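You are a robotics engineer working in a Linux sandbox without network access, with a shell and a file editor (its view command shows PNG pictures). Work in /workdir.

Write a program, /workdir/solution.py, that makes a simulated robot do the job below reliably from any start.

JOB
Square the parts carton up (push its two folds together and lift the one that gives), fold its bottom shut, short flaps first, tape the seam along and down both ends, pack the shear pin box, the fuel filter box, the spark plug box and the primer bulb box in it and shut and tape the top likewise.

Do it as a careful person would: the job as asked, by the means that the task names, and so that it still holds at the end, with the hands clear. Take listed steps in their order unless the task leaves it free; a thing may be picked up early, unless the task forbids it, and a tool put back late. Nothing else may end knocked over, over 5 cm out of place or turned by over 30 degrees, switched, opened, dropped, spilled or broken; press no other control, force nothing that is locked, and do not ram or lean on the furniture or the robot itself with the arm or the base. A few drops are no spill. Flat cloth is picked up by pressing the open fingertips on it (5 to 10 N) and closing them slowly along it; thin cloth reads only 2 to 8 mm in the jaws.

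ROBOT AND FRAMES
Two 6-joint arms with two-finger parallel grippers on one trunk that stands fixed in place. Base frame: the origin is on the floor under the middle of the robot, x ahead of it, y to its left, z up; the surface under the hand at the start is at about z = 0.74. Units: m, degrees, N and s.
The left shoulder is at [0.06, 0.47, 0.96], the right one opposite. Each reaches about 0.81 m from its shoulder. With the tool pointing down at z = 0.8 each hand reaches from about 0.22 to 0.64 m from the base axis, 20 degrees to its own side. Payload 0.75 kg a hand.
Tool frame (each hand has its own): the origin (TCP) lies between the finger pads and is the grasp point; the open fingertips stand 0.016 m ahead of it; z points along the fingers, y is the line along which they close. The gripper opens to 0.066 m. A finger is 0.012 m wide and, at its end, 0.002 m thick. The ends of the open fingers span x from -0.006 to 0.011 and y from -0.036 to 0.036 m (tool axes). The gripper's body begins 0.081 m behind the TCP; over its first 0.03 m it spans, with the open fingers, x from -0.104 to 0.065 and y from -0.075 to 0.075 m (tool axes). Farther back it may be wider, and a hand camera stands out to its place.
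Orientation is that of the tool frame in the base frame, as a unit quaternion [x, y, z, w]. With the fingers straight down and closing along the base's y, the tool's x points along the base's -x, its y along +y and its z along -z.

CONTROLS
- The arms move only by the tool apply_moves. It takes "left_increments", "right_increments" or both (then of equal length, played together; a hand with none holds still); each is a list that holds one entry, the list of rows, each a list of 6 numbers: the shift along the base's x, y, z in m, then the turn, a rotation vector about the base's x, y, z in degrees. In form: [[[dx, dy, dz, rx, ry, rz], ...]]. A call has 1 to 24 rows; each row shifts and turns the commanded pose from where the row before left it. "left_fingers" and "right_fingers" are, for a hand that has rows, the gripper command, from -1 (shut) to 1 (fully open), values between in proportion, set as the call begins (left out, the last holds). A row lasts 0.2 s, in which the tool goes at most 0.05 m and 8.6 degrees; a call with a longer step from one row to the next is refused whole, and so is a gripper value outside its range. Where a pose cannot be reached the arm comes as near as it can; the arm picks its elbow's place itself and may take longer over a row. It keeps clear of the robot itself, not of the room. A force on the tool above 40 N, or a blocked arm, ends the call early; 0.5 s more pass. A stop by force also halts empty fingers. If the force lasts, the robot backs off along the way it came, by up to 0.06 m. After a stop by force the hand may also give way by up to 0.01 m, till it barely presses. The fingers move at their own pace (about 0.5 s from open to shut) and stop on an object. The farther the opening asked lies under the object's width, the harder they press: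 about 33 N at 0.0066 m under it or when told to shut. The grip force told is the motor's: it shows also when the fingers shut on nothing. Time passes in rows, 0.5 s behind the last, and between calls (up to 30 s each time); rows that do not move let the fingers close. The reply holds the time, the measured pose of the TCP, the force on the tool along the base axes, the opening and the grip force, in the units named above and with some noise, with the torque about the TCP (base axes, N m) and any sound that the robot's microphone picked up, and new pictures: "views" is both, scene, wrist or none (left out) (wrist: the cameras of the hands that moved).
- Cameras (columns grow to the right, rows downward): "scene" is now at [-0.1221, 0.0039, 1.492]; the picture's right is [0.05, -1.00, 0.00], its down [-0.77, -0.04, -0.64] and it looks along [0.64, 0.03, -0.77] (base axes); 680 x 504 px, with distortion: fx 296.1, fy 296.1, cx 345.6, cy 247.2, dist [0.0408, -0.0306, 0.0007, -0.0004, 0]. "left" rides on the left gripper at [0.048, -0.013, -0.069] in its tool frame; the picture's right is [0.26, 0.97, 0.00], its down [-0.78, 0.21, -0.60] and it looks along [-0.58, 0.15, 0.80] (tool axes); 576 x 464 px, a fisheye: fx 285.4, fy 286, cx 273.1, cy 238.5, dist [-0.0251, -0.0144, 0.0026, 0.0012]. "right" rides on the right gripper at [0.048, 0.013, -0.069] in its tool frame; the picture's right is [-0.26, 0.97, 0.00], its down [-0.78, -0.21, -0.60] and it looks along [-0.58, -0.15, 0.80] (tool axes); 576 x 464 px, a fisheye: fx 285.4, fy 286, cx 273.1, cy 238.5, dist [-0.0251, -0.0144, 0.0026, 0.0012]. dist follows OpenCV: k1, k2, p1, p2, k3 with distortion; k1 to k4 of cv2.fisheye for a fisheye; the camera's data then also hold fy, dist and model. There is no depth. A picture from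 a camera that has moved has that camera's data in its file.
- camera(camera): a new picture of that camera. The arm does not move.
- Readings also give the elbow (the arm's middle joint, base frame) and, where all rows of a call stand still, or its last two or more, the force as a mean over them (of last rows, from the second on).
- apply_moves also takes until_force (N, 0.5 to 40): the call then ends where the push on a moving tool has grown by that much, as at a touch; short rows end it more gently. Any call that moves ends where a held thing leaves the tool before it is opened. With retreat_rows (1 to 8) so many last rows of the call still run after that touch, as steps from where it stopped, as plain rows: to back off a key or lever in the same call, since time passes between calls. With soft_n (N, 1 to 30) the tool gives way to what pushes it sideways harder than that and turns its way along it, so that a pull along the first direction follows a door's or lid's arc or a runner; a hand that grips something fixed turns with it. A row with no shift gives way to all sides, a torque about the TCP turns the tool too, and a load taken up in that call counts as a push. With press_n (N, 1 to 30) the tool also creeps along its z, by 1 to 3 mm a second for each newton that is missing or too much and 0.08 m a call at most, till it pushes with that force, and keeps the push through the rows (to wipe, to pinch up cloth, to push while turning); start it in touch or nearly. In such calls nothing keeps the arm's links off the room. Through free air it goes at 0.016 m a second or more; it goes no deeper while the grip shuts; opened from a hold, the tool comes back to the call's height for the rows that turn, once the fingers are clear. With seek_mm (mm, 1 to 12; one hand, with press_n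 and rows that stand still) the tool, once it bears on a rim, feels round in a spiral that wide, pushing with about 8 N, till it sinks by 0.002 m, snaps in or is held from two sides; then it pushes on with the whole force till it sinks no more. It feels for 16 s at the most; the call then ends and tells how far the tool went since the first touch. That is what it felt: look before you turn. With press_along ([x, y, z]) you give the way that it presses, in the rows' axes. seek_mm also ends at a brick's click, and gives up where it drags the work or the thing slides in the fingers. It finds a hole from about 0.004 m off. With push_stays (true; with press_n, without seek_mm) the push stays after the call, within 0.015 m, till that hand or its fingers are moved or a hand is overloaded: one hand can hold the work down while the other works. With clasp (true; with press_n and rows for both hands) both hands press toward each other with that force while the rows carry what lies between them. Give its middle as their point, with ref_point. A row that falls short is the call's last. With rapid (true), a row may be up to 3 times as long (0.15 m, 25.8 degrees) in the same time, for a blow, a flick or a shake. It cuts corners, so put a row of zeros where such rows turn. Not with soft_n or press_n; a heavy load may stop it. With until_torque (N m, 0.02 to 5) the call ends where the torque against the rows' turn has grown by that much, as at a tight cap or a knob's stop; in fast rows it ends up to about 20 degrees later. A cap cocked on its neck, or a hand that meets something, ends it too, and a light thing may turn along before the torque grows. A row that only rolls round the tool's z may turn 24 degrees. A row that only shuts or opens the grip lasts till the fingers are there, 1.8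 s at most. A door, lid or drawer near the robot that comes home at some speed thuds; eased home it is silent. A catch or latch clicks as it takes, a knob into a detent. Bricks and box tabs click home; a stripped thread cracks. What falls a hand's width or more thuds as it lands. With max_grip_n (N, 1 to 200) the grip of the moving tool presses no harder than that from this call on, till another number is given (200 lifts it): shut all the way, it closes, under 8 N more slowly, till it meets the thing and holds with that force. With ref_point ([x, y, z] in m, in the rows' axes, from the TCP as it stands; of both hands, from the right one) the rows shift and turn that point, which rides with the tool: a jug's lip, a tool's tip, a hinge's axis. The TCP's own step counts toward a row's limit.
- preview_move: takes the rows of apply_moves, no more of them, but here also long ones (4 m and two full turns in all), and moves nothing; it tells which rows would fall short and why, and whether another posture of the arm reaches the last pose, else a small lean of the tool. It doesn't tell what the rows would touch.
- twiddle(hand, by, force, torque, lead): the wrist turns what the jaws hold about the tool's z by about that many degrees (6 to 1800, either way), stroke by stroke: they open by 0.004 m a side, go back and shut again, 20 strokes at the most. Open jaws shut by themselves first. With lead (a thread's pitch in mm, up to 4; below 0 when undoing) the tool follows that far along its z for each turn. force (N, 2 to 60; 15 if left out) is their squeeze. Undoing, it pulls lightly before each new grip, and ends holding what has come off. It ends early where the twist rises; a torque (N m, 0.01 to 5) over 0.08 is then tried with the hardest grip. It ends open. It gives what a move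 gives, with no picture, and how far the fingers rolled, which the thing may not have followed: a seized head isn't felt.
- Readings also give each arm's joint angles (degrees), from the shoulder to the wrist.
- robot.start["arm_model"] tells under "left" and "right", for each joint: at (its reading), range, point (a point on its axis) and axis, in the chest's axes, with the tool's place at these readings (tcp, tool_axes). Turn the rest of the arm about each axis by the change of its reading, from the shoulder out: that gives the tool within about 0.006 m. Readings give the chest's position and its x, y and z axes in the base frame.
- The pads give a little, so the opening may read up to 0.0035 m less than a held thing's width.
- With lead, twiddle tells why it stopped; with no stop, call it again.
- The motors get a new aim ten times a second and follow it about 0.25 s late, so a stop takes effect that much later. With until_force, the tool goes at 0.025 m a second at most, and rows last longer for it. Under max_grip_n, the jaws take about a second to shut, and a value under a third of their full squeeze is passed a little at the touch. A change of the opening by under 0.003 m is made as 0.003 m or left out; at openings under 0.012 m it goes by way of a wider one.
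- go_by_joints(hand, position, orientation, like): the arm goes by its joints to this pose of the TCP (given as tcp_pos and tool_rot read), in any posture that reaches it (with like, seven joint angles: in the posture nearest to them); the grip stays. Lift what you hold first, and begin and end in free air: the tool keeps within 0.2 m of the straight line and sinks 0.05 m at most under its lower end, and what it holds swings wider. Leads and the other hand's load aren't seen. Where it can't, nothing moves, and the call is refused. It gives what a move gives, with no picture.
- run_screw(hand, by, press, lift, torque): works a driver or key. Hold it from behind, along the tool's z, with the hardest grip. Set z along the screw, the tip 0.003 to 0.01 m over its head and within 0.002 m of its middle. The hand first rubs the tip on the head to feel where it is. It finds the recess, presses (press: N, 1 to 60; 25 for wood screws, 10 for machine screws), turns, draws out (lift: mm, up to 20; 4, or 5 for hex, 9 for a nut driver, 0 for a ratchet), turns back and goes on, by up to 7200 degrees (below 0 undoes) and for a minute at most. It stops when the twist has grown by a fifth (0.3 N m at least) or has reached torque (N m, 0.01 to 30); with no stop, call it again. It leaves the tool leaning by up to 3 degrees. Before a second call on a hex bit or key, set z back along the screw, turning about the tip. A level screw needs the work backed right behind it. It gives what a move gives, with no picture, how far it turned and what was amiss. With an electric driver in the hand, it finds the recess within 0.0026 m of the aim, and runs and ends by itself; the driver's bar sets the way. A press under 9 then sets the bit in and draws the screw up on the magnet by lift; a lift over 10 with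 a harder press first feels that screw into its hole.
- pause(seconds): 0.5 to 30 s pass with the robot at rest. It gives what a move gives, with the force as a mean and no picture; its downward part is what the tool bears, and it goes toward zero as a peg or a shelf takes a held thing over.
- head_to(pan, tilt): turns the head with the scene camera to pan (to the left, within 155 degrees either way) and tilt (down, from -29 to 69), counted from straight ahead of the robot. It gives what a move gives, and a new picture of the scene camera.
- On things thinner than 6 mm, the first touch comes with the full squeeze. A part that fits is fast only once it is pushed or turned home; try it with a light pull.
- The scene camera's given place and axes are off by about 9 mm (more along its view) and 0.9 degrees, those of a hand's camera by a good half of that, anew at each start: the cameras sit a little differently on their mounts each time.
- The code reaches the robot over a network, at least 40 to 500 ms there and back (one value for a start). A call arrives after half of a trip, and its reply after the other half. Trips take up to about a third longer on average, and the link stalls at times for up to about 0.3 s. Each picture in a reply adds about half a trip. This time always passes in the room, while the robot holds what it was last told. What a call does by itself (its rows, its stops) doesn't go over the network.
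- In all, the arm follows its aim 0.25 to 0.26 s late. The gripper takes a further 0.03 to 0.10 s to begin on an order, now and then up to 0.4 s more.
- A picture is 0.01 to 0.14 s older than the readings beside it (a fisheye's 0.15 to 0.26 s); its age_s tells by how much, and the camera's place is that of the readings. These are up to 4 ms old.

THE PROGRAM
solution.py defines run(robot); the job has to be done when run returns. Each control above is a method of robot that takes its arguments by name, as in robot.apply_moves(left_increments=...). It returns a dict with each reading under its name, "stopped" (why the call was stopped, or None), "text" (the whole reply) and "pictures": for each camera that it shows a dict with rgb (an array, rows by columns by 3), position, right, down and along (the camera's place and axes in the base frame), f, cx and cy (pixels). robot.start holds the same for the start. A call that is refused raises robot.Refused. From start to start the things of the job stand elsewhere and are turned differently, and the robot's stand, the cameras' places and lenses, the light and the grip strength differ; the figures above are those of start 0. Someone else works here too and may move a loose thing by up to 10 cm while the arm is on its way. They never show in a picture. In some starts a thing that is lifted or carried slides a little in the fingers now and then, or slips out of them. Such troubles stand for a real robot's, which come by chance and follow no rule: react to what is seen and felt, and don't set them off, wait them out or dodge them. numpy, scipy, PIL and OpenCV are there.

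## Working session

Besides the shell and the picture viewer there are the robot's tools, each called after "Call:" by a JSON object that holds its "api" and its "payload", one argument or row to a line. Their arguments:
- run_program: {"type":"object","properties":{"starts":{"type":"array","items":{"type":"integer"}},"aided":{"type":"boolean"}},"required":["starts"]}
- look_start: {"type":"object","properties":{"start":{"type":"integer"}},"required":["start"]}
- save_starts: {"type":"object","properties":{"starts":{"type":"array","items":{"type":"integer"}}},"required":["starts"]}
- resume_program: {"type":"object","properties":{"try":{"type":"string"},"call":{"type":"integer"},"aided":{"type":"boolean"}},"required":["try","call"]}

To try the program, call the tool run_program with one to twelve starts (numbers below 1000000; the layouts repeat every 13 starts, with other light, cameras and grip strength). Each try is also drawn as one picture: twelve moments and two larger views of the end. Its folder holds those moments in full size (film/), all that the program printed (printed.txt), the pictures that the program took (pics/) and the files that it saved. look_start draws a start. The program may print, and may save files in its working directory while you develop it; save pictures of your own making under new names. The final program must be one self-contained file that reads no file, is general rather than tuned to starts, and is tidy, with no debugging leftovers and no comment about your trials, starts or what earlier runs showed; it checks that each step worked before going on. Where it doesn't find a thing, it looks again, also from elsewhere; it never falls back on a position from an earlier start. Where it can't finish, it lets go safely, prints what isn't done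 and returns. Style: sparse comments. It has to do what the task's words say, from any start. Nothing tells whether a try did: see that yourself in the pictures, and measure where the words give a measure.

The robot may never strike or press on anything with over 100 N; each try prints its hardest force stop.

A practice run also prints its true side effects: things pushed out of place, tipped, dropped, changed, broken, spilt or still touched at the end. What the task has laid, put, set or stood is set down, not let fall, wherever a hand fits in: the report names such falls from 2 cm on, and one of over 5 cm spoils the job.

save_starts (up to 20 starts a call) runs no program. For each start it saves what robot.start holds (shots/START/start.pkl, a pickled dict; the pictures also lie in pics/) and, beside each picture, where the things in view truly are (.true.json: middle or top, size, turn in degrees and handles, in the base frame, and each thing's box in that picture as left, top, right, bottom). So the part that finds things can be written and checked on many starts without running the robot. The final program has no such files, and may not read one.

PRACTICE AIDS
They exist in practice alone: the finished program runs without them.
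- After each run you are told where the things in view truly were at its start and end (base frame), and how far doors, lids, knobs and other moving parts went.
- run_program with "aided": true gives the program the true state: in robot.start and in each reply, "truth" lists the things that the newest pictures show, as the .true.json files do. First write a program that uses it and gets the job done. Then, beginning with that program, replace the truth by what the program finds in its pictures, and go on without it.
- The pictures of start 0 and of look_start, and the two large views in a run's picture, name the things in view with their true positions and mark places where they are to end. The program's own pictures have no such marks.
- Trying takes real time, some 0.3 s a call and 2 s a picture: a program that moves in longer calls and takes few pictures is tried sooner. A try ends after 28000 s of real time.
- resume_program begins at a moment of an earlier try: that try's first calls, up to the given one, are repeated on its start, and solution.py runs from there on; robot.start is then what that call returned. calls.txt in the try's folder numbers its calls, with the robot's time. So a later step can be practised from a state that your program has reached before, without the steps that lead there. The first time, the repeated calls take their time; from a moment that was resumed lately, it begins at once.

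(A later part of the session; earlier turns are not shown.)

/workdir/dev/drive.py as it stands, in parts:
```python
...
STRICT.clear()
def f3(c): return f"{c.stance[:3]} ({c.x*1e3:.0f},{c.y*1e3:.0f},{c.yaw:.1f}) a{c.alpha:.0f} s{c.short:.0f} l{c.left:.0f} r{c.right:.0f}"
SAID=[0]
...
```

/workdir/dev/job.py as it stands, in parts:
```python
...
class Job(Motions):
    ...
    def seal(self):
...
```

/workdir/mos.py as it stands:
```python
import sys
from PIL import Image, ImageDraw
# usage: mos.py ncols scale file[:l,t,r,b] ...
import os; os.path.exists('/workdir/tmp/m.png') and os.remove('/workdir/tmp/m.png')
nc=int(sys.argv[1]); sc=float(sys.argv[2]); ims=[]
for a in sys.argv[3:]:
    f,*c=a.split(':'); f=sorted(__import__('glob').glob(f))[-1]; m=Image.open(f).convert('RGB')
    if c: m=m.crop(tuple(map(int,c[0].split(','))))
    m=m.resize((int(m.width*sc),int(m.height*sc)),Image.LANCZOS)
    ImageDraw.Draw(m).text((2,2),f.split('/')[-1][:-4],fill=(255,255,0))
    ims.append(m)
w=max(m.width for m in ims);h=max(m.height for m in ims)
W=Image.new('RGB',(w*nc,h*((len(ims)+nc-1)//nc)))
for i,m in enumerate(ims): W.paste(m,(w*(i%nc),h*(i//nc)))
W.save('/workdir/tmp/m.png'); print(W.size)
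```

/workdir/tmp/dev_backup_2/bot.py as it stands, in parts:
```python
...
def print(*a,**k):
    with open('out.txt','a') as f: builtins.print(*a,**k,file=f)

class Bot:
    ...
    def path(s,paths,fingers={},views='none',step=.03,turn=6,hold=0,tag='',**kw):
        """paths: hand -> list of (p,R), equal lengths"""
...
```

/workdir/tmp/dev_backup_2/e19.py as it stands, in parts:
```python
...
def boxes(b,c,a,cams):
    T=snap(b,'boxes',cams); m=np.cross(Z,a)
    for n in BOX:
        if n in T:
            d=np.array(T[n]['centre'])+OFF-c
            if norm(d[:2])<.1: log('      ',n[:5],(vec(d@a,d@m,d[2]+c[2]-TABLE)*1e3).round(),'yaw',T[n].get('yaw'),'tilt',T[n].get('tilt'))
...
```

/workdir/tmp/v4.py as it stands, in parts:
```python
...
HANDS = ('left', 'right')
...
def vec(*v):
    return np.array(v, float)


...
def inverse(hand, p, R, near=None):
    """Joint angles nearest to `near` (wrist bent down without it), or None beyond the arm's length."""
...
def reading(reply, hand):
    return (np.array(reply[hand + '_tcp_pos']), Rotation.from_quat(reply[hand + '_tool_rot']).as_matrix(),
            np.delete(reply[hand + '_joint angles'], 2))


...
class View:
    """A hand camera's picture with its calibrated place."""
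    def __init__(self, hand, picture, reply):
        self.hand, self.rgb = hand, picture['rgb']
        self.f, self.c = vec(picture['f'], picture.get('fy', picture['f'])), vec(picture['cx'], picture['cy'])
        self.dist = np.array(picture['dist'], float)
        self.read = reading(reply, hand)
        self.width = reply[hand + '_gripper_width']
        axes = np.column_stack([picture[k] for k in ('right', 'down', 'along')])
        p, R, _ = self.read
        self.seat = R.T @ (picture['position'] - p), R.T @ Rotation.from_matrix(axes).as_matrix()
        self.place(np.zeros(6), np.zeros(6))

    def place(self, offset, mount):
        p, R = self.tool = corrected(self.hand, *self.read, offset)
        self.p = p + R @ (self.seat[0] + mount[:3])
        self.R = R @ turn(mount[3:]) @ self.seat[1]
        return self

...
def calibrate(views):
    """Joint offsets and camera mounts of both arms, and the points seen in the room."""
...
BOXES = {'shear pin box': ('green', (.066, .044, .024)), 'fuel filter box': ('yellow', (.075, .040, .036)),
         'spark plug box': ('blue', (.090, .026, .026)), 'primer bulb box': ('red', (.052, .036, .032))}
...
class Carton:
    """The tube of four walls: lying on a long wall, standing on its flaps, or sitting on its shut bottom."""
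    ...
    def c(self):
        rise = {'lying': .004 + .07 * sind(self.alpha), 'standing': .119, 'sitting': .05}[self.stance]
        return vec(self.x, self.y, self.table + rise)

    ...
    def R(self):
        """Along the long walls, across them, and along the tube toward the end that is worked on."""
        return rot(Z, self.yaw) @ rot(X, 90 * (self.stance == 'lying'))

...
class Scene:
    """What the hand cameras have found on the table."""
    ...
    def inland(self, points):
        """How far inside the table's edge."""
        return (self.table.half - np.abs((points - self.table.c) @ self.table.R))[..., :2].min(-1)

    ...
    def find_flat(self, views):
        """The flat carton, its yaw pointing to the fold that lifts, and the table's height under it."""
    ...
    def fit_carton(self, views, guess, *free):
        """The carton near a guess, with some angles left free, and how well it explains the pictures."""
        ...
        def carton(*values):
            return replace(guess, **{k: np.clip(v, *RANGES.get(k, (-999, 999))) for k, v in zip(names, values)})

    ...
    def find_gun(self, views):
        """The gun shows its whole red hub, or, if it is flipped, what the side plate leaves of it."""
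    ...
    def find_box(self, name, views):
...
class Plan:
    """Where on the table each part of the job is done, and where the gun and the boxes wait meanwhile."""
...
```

View /workdir/runs/110_start1033/film.png

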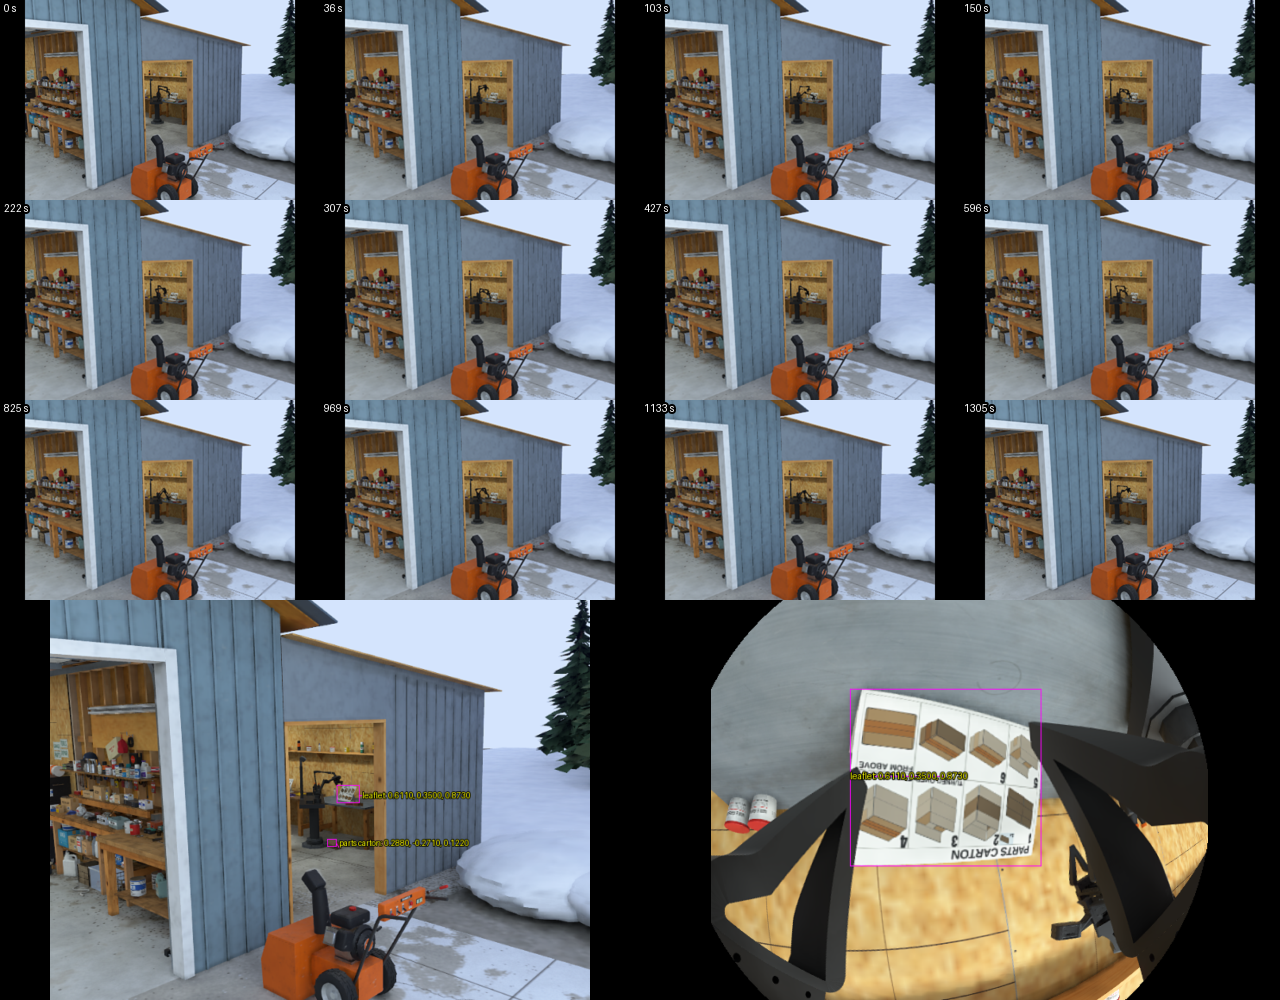

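View /workdir/runs/110_start1027/film.png

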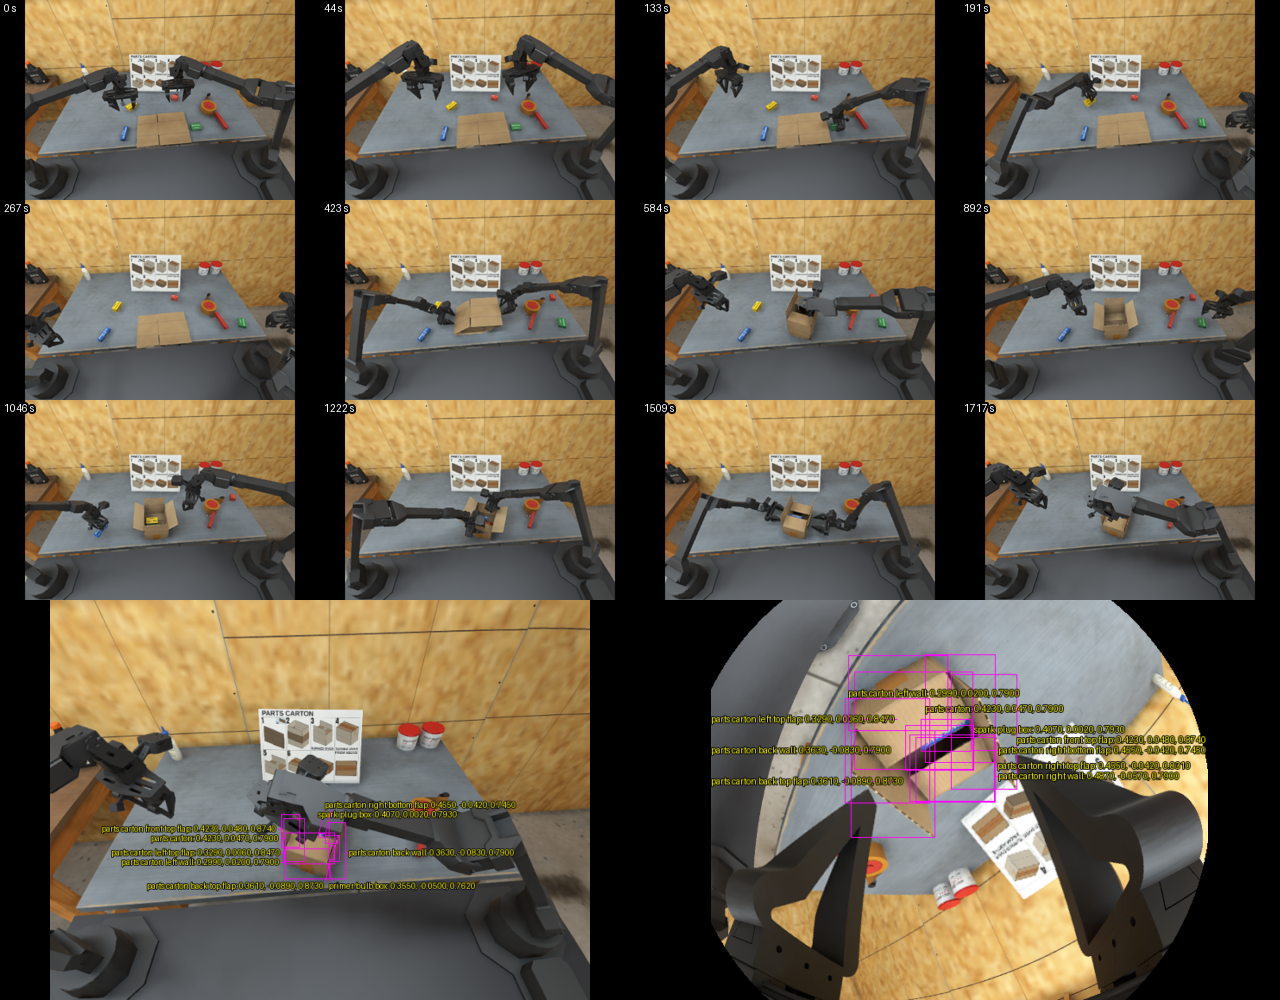

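```bash
cd /workdir && for r in 1027 1030 1033; do echo $r; ls runs/110_start$r/pics/*.png | xargs -n1 basename | sed 's/.png//; s/_left/L/; s/_right/R/; s/_scene/S/' | awk '{printf "%s ", $0}' | tail -c 620; echo; done; tail -5 runs/110_start1027/calls.txt; ls runs/110_start1027/pics | tail -4; cat runs/110_start1027/pics/$(ls runs/110_start1027/pics | grep json | tail -1) | head -c 900
```

```text
1027
000R 000S 007L 008R 012L 013R 017L 018R 022L 023R 028L 029R 033L 034R 039L 040R 044L 045R 049L 050R 054L 055R 059R 064R 078R 089R 092L 097L 110L 119L 123L 129L 143L 153L 156R 161R 174R 184R 187R 192R 203R 206L 207R 216L 217R 220L 221R 246L 247R 264L 265R 279L 280R 297L 298R 313L 314R 328R 332R 336R 401L 402R 406R 410R 424L 425R 435L 436R 440R 445R 458R 469R 472L 473R 476L 480L 493L 503L 506L 507R 510L 514L 529L 538L 541L 542R 545R 549R 565R 575R 578L 579R 597L 598R 616L 617R 635L 636R 639R 644R 661L 662R 680L 681R 684R 688R 706L 707R 725L 726R 729R 733R 752L 753R 770L 771R 774R 779R 796L 797R 817L 818R 821R 825R 
1030
033L 034R 039L 040R 044L 045R 049L 050R 054L 055R 059R 064R 081R 090L 091R 097L 113L 124L 128L 132L 141L 149L 153L 154R 160L 172L 181L 184L 185R 190L 203L 212L 215R 219R 229R 233L 234R 247L 248R 260L 261R 272L 273R 285L 286R 289L 290R 313L 314R 329L 330R 342L 343R 365L 366R 381L 382R 398R 402R 406R 473L 474R 477R 481R 494L 495R 505L 506R 509L 513L 526L 536L 539L 540R 543L 547L 558L 566L 569L 570R 573L 577L 589L 599L 602L 603R 607L 612L 627L 636L 639L 640R 659L 660R 683L 684R 703L 704R 707R 710L 729L 730R 750L 751R 754R 758R 776L 777R 797L 798R 801R 804L 820L 821R 841L 842R 845R 849R 868L 869R 888L 889R 892R 895L 
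1033
000L 000R 000S 007L 008R 012L 013R 017L 018R 022L 023R 028L 029R 033L 034R 039L 040R 044L 045R 049L 050R 054L 055R 059R 064R 077R 089L 090R 095L 113L 124L 128L 131L 136L 146L 156L 161L 162R 166R 178R 188L 189R 194L 208L 218L 222R 226R 238R 242R 253R 257L 258R 268L 269R 273L 274R 298L 299R 316L 317R 331L 332R 349L 350R 364L 365R 381R 385R 389R 455L 456R 459R 462L 477L 478R 489L 490R 495L 499L 509L 517L 521L 522R 525L 529L 542L 552L 555L 556R 560L 564L 580L 589L 592L 593R 597L 601L 615L 624L 627L 628R 647L 648R 665L 666R 683R 694L 695R 698L 699R 704L 705R 708L 709R 712L 713R 716L 717R 720L 721R 724L 725R 
769 1710.6 s apply_moves
770 1711.8 s go_by_joints
771 1713.8 s apply_moves
772 1715.3 s apply_moves
773 1716.4 s go_by_joints
821_right.json
821_right.png
825_right.json
825_right.png
{"position": [0.1866, 0.1133, 0.9378], "right": [0.73, 0.6586, 0.1825], "down": [0.1813, -0.4441, 0.8775], "along": [0.659, -0.6075, -0.4436], "f": 285.4, "cx": 273.1, "cy": 238.5, "fy": 286.0, "dist": [-0.0251, -0.0144, 0.0026, 0.0012], "model": "fisheye", "age_s": 0.197}
```

```bash
cd /workdir && P=runs/110_start1027/pics; python3 mos.py 4 0.75 $P/469_right.png $P/503_left.png $P/538_left.png $P/575_right.png $P/578_left.png $P/597_left.png $P/598_right.png $P/616_left.png $P/617_right.png $P/635_left.png $P/636_right.png $P/661_left.png; cp tmp/m.png tmp/m1.png; P=runs/110_start1030/pics; python3 mos.py 4 0.75 $P/536_left.png $P/566_left.png $P/599_left.png $P/636_left.png $P/639_left.png $P/659_left.png $P/660_right.png $P/683_left.png $P/684_right.png $P/703_left.png $P/704_right.png $P/729_left.png; cp tmp/m.png tmp/m2.png
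```

```text
(1728, 1044)
(1728, 1044)
```

View /workdir/tmp/m1.png

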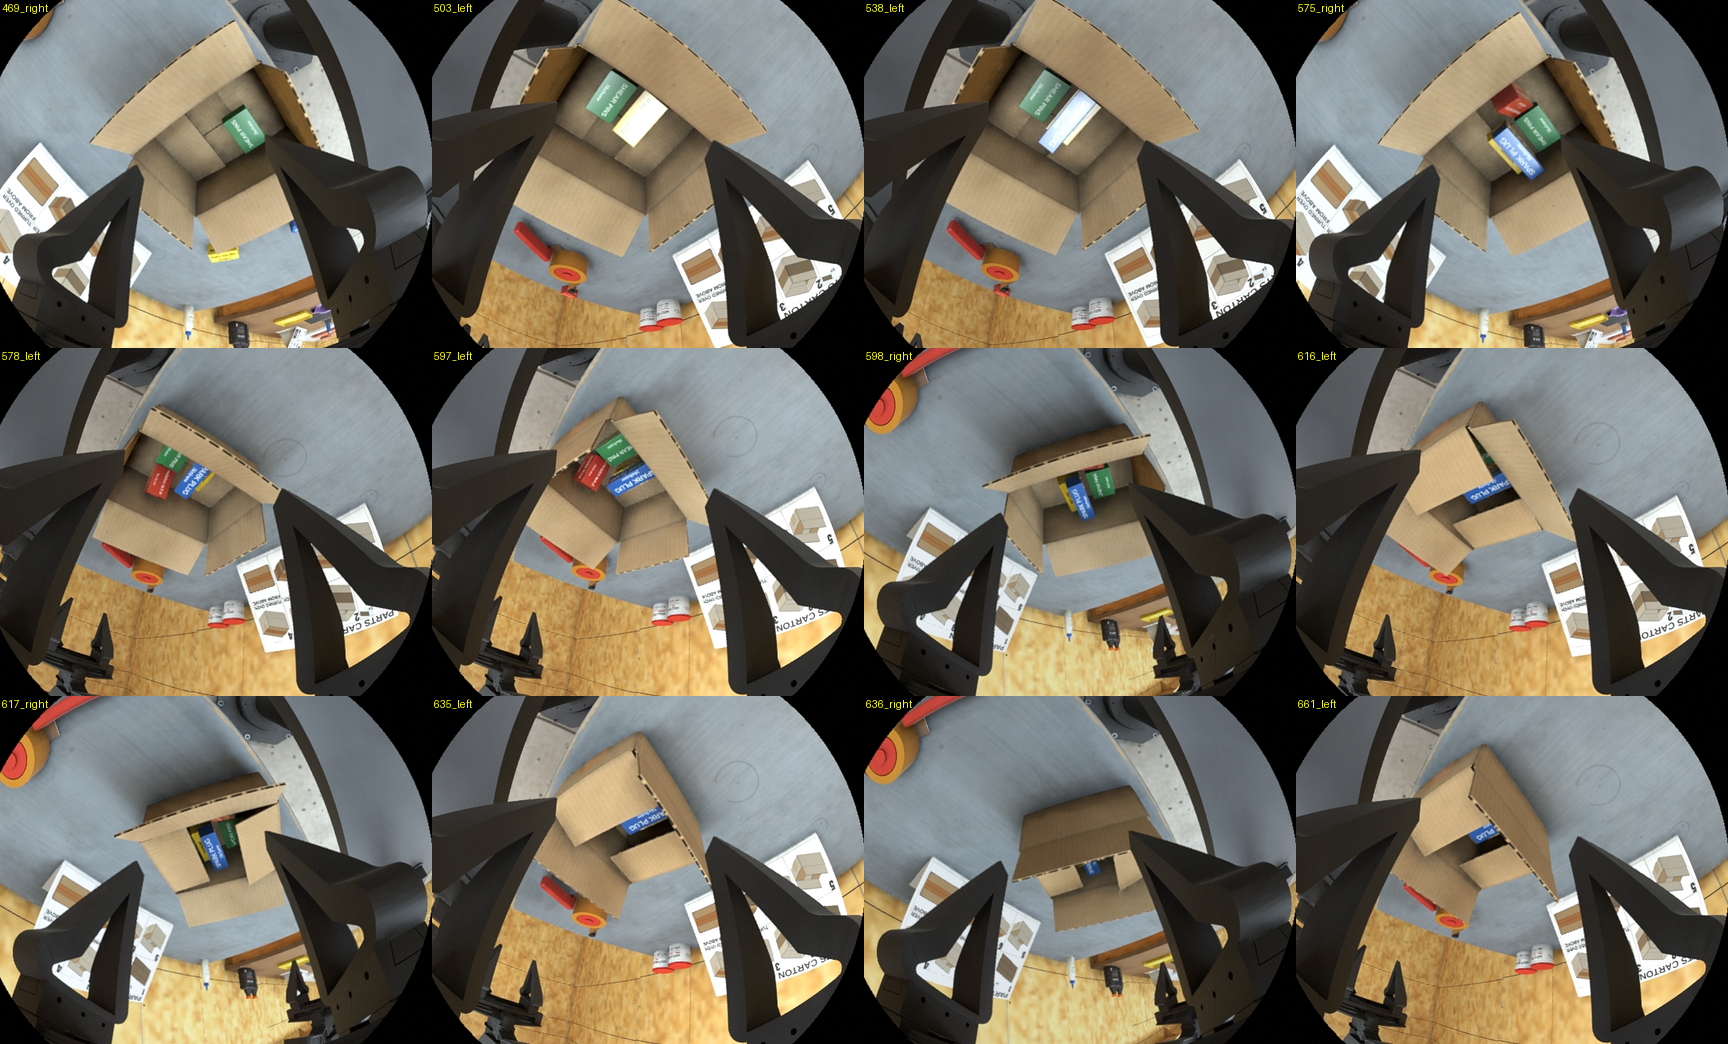

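View /workdir/tmp/m2.png

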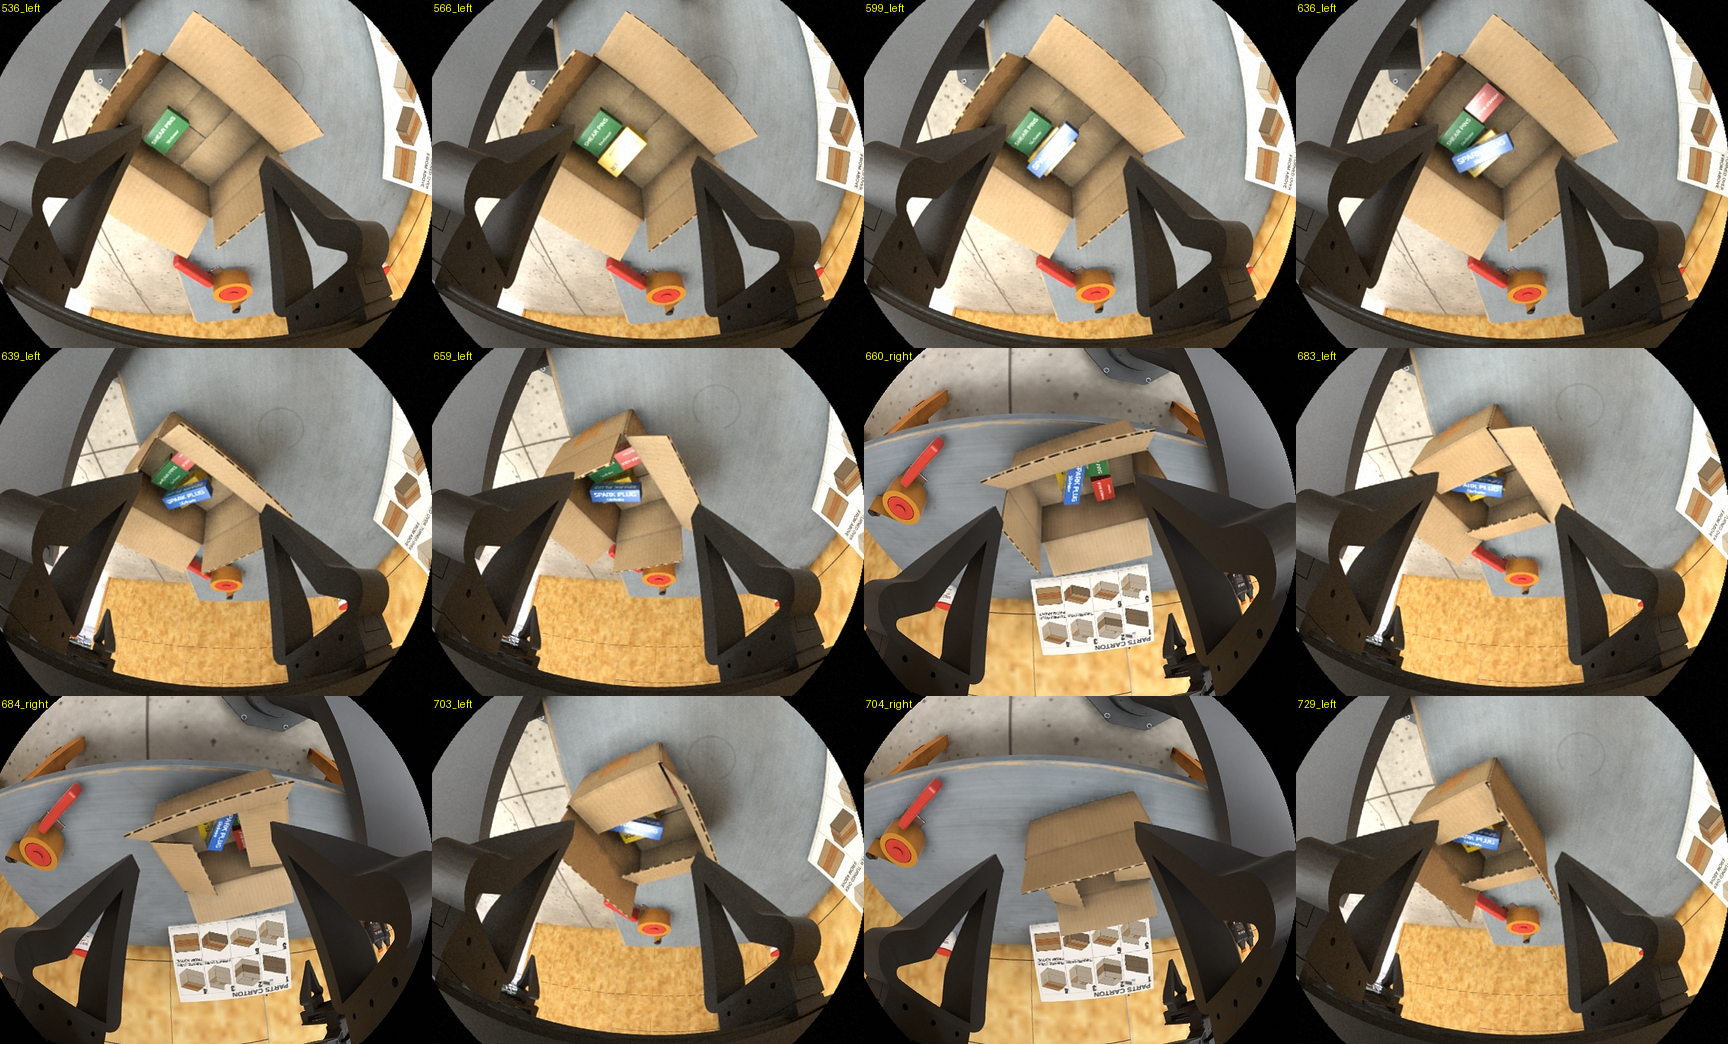

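```bash
cd /workdir && P=runs/110_start1033/pics; python3 mos.py 4 0.7 $P/624_left.png $P/647_left.png $P/648_right.png $P/665_left.png $P/666_right.png $P/683_right.png $P/694_left.png $P/695_right.png; grep -n "camera" runs/110_start1033/calls.txt | tail -26 | tr '\n' ';'; sed -n '612,655p' runs/110_start1033/calls.txt | tr '\n' ';'
```

```text
(1612, 648)
549:549 1063.1 s camera;562:562 1089.1 s camera;571:571 1105.2 s camera;574:574 1110.2 s camera;575:575 1110.5 s camera;593:593 1146.6 s camera;594:594 1146.9 s camera;611:611 1189.2 s camera;612:612 1189.5 s camera;628:628 1228.1 s camera;639:639 1246.2 s camera;640:640 1246.5 s camera;643:643 1253.0 s camera;644:644 1253.3 s camera;648:648 1262.4 s camera;649:649 1262.7 s camera;652:652 1268.0 s camera;653:653 1268.3 s camera;656:656 1273.8 s camera;657:657 1274.0 s camera;660:660 1281.6 s camera;661:661 1281.8 s camera;664:664 1286.6 s camera;665:665 1286.9 s camera;668:668 1291.6 s camera;669:669 1291.9 s camera;612 1189.5 s camera;613 1193.2 s apply_moves;614 1195.1 s apply_moves;615 1196.6 s apply_moves;616 1198.4 s apply_moves;617 1199.9 s apply_moves;618 1202.2 s apply_moves;619 1207.1 s apply_moves;620 1211.6 s apply_moves;621 1215.9 s apply_moves;622 1217.4 s apply_moves;623 1218.9 s apply_moves;624 1220.7 s apply_moves;625 1224.0 s apply_moves;626 1226.7 s apply_moves;627 1227.9 s pause;628 1228.1 s camera;629 1230.9 s pause;630 1232.5 s apply_moves;631 1234.2 s apply_moves;632 1235.7 s apply_moves;633 1236.6 s go_by_joints;634 1238.2 s apply_moves;635 1241.4 s apply_moves;636 1242.3 s go_by_joints;637 1244.8 s apply_moves;638 1246.0 s pause;639 1246.2 s camera;640 1246.5 s camera;641 1251.7 s apply_moves;642 1252.8 s pause;643 1253.0 s camera;644 1253.3 s camera;645 1259.4 s apply_moves;646 1261.0 s apply_moves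;647 1262.2 s pause;648 1262.4 s camera;649 1262.7 s camera;650 1266.7 s apply_moves;651 1267.9 s pause;652 1268.0 s camera;653 1268.3 s camera;654 1272.5 s apply_moves;655 1273.6 s pause;
```

View /workdir/tmp/m.png

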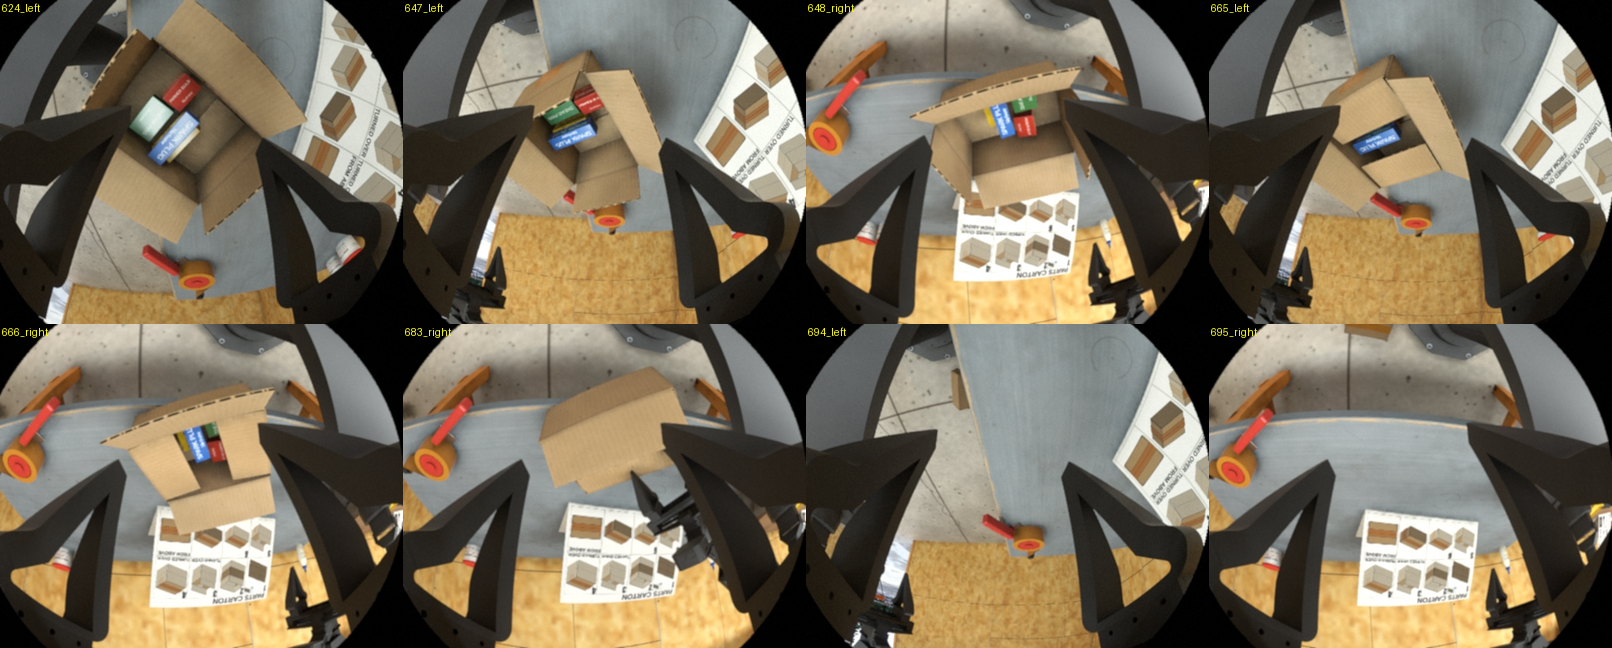

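Call:
{"api": "save_starts", "payload": {
  "starts": [1027,1030,1033,1019,1029]
}}

```text
shots/1027: start.pkl, pics/000_scene.true.json, pics/000_right.true.json, pics/000_left.true.json
shots/1030: start.pkl, pics/000_scene.true.json, pics/000_right.true.json, pics/000_left.true.json
shots/1033: start.pkl, pics/000_scene.true.json, pics/000_right.true.json, pics/000_left.true.json
shots/1019: start.pkl, pics/000_scene.true.json, pics/000_right.true.json, pics/000_left.true.json
shots/1029: start.pkl, pics/000_scene.true.json, pics/000_right.true.json, pics/000_left.true.json
```

```bash
cd /workdir && cat dev/dbg.py; cat tmp/stub.py; cat dev/build.py; cat dev/ed.py; cat r.sh; nproc
```

```text
import builtins,pickle,json,os,time
from core import *
import core
np.set_printoptions(precision=4, suppress=True, linewidth=170)
def log(*a):
    with open('out.txt','a') as f: builtins.print(*a,file=f)
STRICT=[1]
class Spy:
    def __init__(s,robot):
        s.robot=robot; s.Refused=robot.Refused; s.start=robot.start; s.n=0; s.truth={}; s.fresh={}; s.note(robot.start)
    def note(s,r):
        if r.get('truth'):
            s.fresh={t['name'].replace('parts carton','').strip() or 'carton':t for t in r['truth']}; s.truth.update(s.fresh)
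    def __getattr__(s,name):
        def f(**k):
            r=getattr(s.robot,name)(**k); s.n+=1; s.note(r)
            ex=[l for l in r['text'].split('\n') if not l.startswith(('t:','left_','right_','chest','head','left joints','right joints','pictures','stops so far'))]
            ex=[l for l in ex if not l.startswith('heard: rip') or 'snap' in l]
            if name!='camera' and (r['stopped'] or ex): log(f'  !! call {s.n}',(' | '.join(ex) or r['stopped']).replace('out of reach, approached as far as the arm can','OOR').replace('(the readings are from after the stop); the commanded pose is now the measured one','')[:150])
            if r['stopped'] and STRICT and 'until_force' not in k: raise SystemExit('stopped')
            return r
        return f
def show(b,tag='',hands=HANDS):
    o=f"[{b.api.n}] {tag} t={b.reply['t']}"
    for h in hands:
        p,R=b.pose(h); c,Rc=b.goal(h)
        o+=f"\n   {h[0]} p={p.round(3)} e={((p-c)*1e3).round(1)} er={turn_of(R@Rc.T).round(1)} F={np.round(b.reply[h+'_force']).astype(int)} w={b.width(h)} q={b.joints(h).round().astype(int)}"
    log(o)
def snap(b,tag='',cams=('scene',)):
    from PIL import Image
    T={}
    for c in cams:
        r=b.api.camera(camera=c); T.update(b.api.fresh)
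        Image.fromarray(r['pictures'][c]['rgb']).save(f's{b.api.n:04d}_{tag}_{c}.png')
    short=lambda n:''.join(w[0] for w in n.split())
    log(f'   [{b.api.n}] {tag}',' '.join(f"{short(n)}={t['now']:.0f}" for n,t in sorted(T.items()) if 'now' in t and round(t['now'])!=0),*[f"| {n} {t.get('centre',t.get('top'))} y{t.get('yaw')} t{t.get('tilt','')}" for n,t in T.items() if n in SHOWN])
    return T
def checkpoint(b,name,state=None):
    b.call('pause',seconds=.5)
    pickle.dump((b.arm,b.api.n,b.api.truth,state),open(f'ck_{name}.pkl','wb')); log(f'CHECKPOINT {name} call {b.api.n}')
def restore(robot,run,name):
    import glob
    b=Robot(Spy(robot)); b.arm,b.api.n,b.api.truth,state=pickle.load(open(glob.glob(f'/workdir/runs/{run}*/ck_{name}.pkl')[0],'rb'))
    return b,state
def jgo(b,h,p,R,**k):
    q=inverse(h,p,R); assert margin(q)>0,(h,p,q); b.swing({h:q},**k)
def brief(b,tag,hands=HANDS):
    log(f"[{b.api.n}] {tag} "+' | '.join(f"{h[0]} {(b.pose(h)[0]*1e3).round().astype(int)} e{((b.pose(h)[0]-b.goal(h)[0])*1e3).round().astype(int)} F{np.round(b.reply[h+'_force']).astype(int)} w{b.width(h)*1e3:.0f}" for h in hands))
SHOWN=['inside']
def gunpose(T,r,hd,phi):
    d=rot(Z,hd)[:,0]; u=cosd(phi)*d+sind(phi)*Z; w=np.cross(Z,d); G=np.column_stack([u,np.cross(w,u),w])
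    return r+G@T[0],G@T[1]
OFF=vec(.0055,-.005,.0045); TABLE=.7445
def ctruth(b,tag='c',cams=('scene',)):
    """centre, long axis a, tube axis n (toward bottom), alpha; from the newest truth"""
    T=snap(b,tag,cams); g=lambda n,k='centre': np.array(T[n][k])
    n=np.array(next(T[w+' wall']['axis'] for w in('left','back','right') if w+' wall' in T)); n=unit(n)
    al=next((T[w+' wall']['now'] if w!='back' else 180-T[w+' wall']['now']) for w in('left','back','right') if w+' wall' in T)
    P={}
    for w,off in(('left',.044),('right',.044),('back',.048),('front',.048)):
        for e,s in(('bottom',1),('top',-1)):
            if f'{w} {e} flap' in T: P[w]=g(f'{w} {e} flap','pivot')-s*off*n
        if w+' wall' in T: P[w]=g(w+' wall')
    if 'left' in P and 'right' in P: c=(P['left']+P['right'])/2; a=unit(P['right']-P['left'])
    else:
        c=(P['front']+P['back'])/2; a=unit(P['right']-c) if 'right' in P else unit(c-P['left'])
    log('      carton',(c*1e3).round().astype(int),'a',a.round(2),'n',n.round(2),'al',al)
    return c+OFF,a,n,al
import sys; sys.path.insert(0,'/workdir/dev')
from drive import run
"""concatenate the modules into one file"""
import re,sys
HEAD='''"""Squares a flat carton, tapes its bottom, packs four boxes in it, and shuts and tapes its top."""
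from contextlib import suppress
from copy import copy
from dataclasses import dataclass, replace
from itertools import product

import cv2
import numpy as np
from scipy.optimize import minimize
from scipy.spatial.transform import Rotation
'''
parts=[HEAD.rstrip()]
for m in ('core','see','work','plan','job'):
    s=open(f'/workdir/dev/{m}.py').read(); parts.append(s[s.index('# ------'):].strip())
open(sys.argv[1] if len(sys.argv)>1 else '/workdir/tmp/final.py','w').write(parts[0]+'\n\n'+'\n\n\n'.join(parts[1:])+'\n')
def sub(f,a,b,n=1):
    s=open(f).read(); assert s.count(a)>=1,(f,a); open(f,'w').write(s.replace(a,b) if n==0 else s.replace(a,b,n))
def cut(f,a,b,new):
    s=open(f).read(); i=s.index(a); j=s.index(b,i+1) if b else len(s); open(f,'w').write(s[:i]+new+s[j:])
#!/bin/bash
./rep.sh $1 ${2:-160} | grep -v "held thing left the tool; the commanded pose is now the measured one$\|let_go:19.<fold_short\|^ck\|heard: snap\|it does not come out right"
2
```

```bash
cd /workdir && cat > dev/post.py <<'E'
"""rebuild calibrated views, scene and plan of an unaided run from its pictures"""
import glob,json,os,pickle,sys
from PIL import Image
from job import *
def load(run):
    d='/workdir/runs/'+run; f=d+'/post.pkl'; S=int(run.split('start')[-1].split('_')[0])
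    st=pickle.load(open(f'/workdir/shots/{S}/start.pkl','rb'))
    seat={h:View(h,st['pictures'][h],st).seat for h in HANDS}
    V={}
    for p in sorted(glob.glob(d+'/pics/*.png')):
        n,h=os.path.basename(p)[:-4].split('_'); n=int(n)
        if h=='scene' or n==0: continue
        j=json.load(open(p[:-4]+'.json')); j['rgb']=np.array(Image.open(p).convert('RGB')); j['position']=np.array(j['position'])
        A=Rotation.from_matrix(np.column_stack([j[k] for k in('right','down','along')])).as_matrix(); R=A@seat[h][1].T; P=j['position']-R@seat[h][0]
        q=inverse(h,P,R)
        if q is None: continue
        V[n]=View(h,j,{h+'_tcp_pos':P,h+'_tool_rot':Rotation.from_matrix(R).as_quat(),h+'_joint angles':np.insert(q,2,0),h+'_gripper_width':.066})
    first=[V[n] for n in sorted(V)[:20]]
    if os.path.exists(f): cal,scene,plan,gun=pickle.load(open(f,'rb'))
    else:
        cal,pts=calibrate(first); scene=Scene(first,pts); scene.carton=scene.find_flat(first); scene.z=scene.carton.table
        gun=scene.gun=scene.find_gun(first)
        for n in BOXES: scene.boxes[n]=scene.find_box(n,first)
        plan=Plan(scene); pickle.dump((cal,scene,plan,gun),open(f,'wb'))
    for v in V.values(): v.place(*cal[HANDS.index(v.hand)])
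    return V,cal,scene,plan,gun
def f3(c): return f"{c.stance[:3]} ({c.x*1e3:.0f},{c.y*1e3:.0f},{c.yaw:.1f}) a{c.alpha:.0f} s{c.short:.0f} l{c.left:.0f} r{c.right:.0f}"
E
cat > tmp/p1.py <<'E'
import sys; sys.path.insert(0,'dev')
from post import *
for run,seq in (('110_start1027',[(578,579),(597,598),(616,617),(635,636),(661,662)]),('110_start1030',[(639,640),(659,660),(683,684),(703,704)]),('110_start1033',[(627,628),(647,648),(665,666),(683,)])):
    V,cal,scene,P,gun=load(run); print(run,'z',round(scene.z,4),'seal',np.round(P.seal,3),'pack',np.round(P.pack,3),P.packer.values(),'inland',scene.inland(vec(*P.seal[:2],0)).round(3),np.round(cal[:,0],1).tolist())
    scene.gun=P.rest; g=Carton('sitting',scene.z,*P.pack,left=-40,right=-40)
    for k,ns in enumerate(seq):
        if k==1: g=replace(g,x=P.seal[0],y=P.seal[1],yaw=P.seal[2])
        if k==2: g=replace(g,short=90)
        if k==3: g=replace(g,left=0,right=0) if '1033' not in run else replace(g,left=90,right=45)
        g,s=scene.fit_carton([V[n] for n in ns],g,'left','right',*(['short'] if k>1 else [])); print('  ',ns,f3(g),round(s,2),'inland',scene.inland(g.c).round(3))
E
time python3 tmp/p1.py
```

```text
110_start1027 z 0.7428 seal [  0.38  -0.05 -22.  ] pack [0.385 0.    0.   ] dict_values(['right', 'right', 'left', 'left']) inland 0.126 [[0.5, -0.1, -0.7, 1.0, -1.8, 1.2], [-2.0, -0.3, -0.2, 3.7, 0.8, -3.8]]
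   (578, 579) sit (379,-10,0.5) a90 s0 l-49 r-44 0.96 inland 0.124
   (597, 598) sit (383,-52,-21.4) a90 s0 l-49 r-46 0.96 inland 0.129
   (616, 617) sit (384,-54,-23.2) a90 s82 l-47 r-46 0.96 inland 0.13
   (635, 636) sit (395,-28,-22.6) a90 s64 l-12 r-11 0.96 inland 0.14
   (661, 662) sit (382,-47,-22.2) a90 s77 l-1 r-11 0.96 inland 0.128
110_start1030 z 0.739 seal [ 4.1e-01 -1.0e-02 -2.2e+01] pack [0.385 0.02  0.   ] dict_values(['left', 'left', 'left', 'left']) inland 0.085 [[0.0, -0.4, 0.6, 0.9, -1.5, -0.4], [-1.5, -0.1, 0.2, 4.2, -0.7, 2.6]]
   (639, 640) sit (386,22,-3.4) a90 s0 l-48 r-46 0.96 inland 0.09
   (659, 660) sit (414,-9,-22.6) a90 s0 l-47 r-47 0.95 inland 0.088
   (683, 684) sit (414,0,-20.8) a90 s78 l-47 r-47 0.96 inland 0.095
   (703, 704) sit (436,56,-21.5) a90 s61 l-8 r-4 0.95 inland 0.15
110_start1033 z 0.7392 seal [ 4.1e-01  1.0e-02 -2.2e+01] pack [0.4  0.06 0.  ] dict_values(['left', 'left', 'left', 'left']) inland 0.053 [[0.9, 0.3, -0.3, -2.7, -1.2, -3.1], [0.2, 0.4, -0.5, -0.9, -0.5, -0.4]]
   (627, 628) sit (396,61,1.2) a90 s0 l-52 r-49 0.96 inland 0.079
   (647, 648) sit (411,9,-21.5) a90 s0 l-52 r-48 0.96 inland 0.053
   (665, 666) sit (411,3,-20.5) a90 s89 l-51 r-49 0.97 inland 0.048
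   (683,) sit (390,-13,-13.3) a90 s87 l92 r41 0.99 inland 0.022
real	4m1.633s
user	4m7.823s
sys	0m2.244s
```

```bash
cd /workdir
grep camera runs/110_start1027/calls.txt | sed -n '80,100p' | tr '\n' ';'; echo; ls runs/110_start1027/pics/*.png | xargs -n1 basename | grep -v ^000 | sed -n '80,100p' | tr '\n' ' '; echo;  grep camera runs/110_start1030/calls.txt | wc -l; ls runs/110_start1030/pics/*.png | grep -v /000 | wc -l; grep -n "def fold_short" -A36 dev/work.py | head -5
```

```text
464 1028.5 s camera;478 1055.9 s camera;487 1074.2 s camera;490 1079.4 s camera;491 1080.0 s camera;494 1087.8 s camera;498 1096.8 s camera;513 1126.6 s camera;523 1146.8 s camera;526 1151.8 s camera;527 1152.4 s camera;544 1190.7 s camera;545 1191.3 s camera;562 1235.1 s camera;563 1235.7 s camera;581 1276.3 s camera;582 1276.9 s camera;585 1284.8 s camera;589 1297.0 s camera;606 1335.5 s camera;607 1336.2 s camera;
514_left.png 529_left.png 538_left.png 541_left.png 542_right.png 545_right.png 549_right.png 565_right.png 575_right.png 578_left.png 579_right.png 597_left.png 598_right.png 616_left.png 617_right.png 635_left.png 636_right.png 639_right.png 644_right.png 661_left.png 662_right.png 
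134
134
340:    def fold_short(self, depth=.04, gap=.0185):
341-        """Each hand folds a short flap in with one finger and nips it toward its wall, so that it springs back level."""
342-        carton = self.scene.carton
343-        a, m, _ = carton.R.T
344-        out = {h: -SIDE[h] * a for h in HANDS}
```

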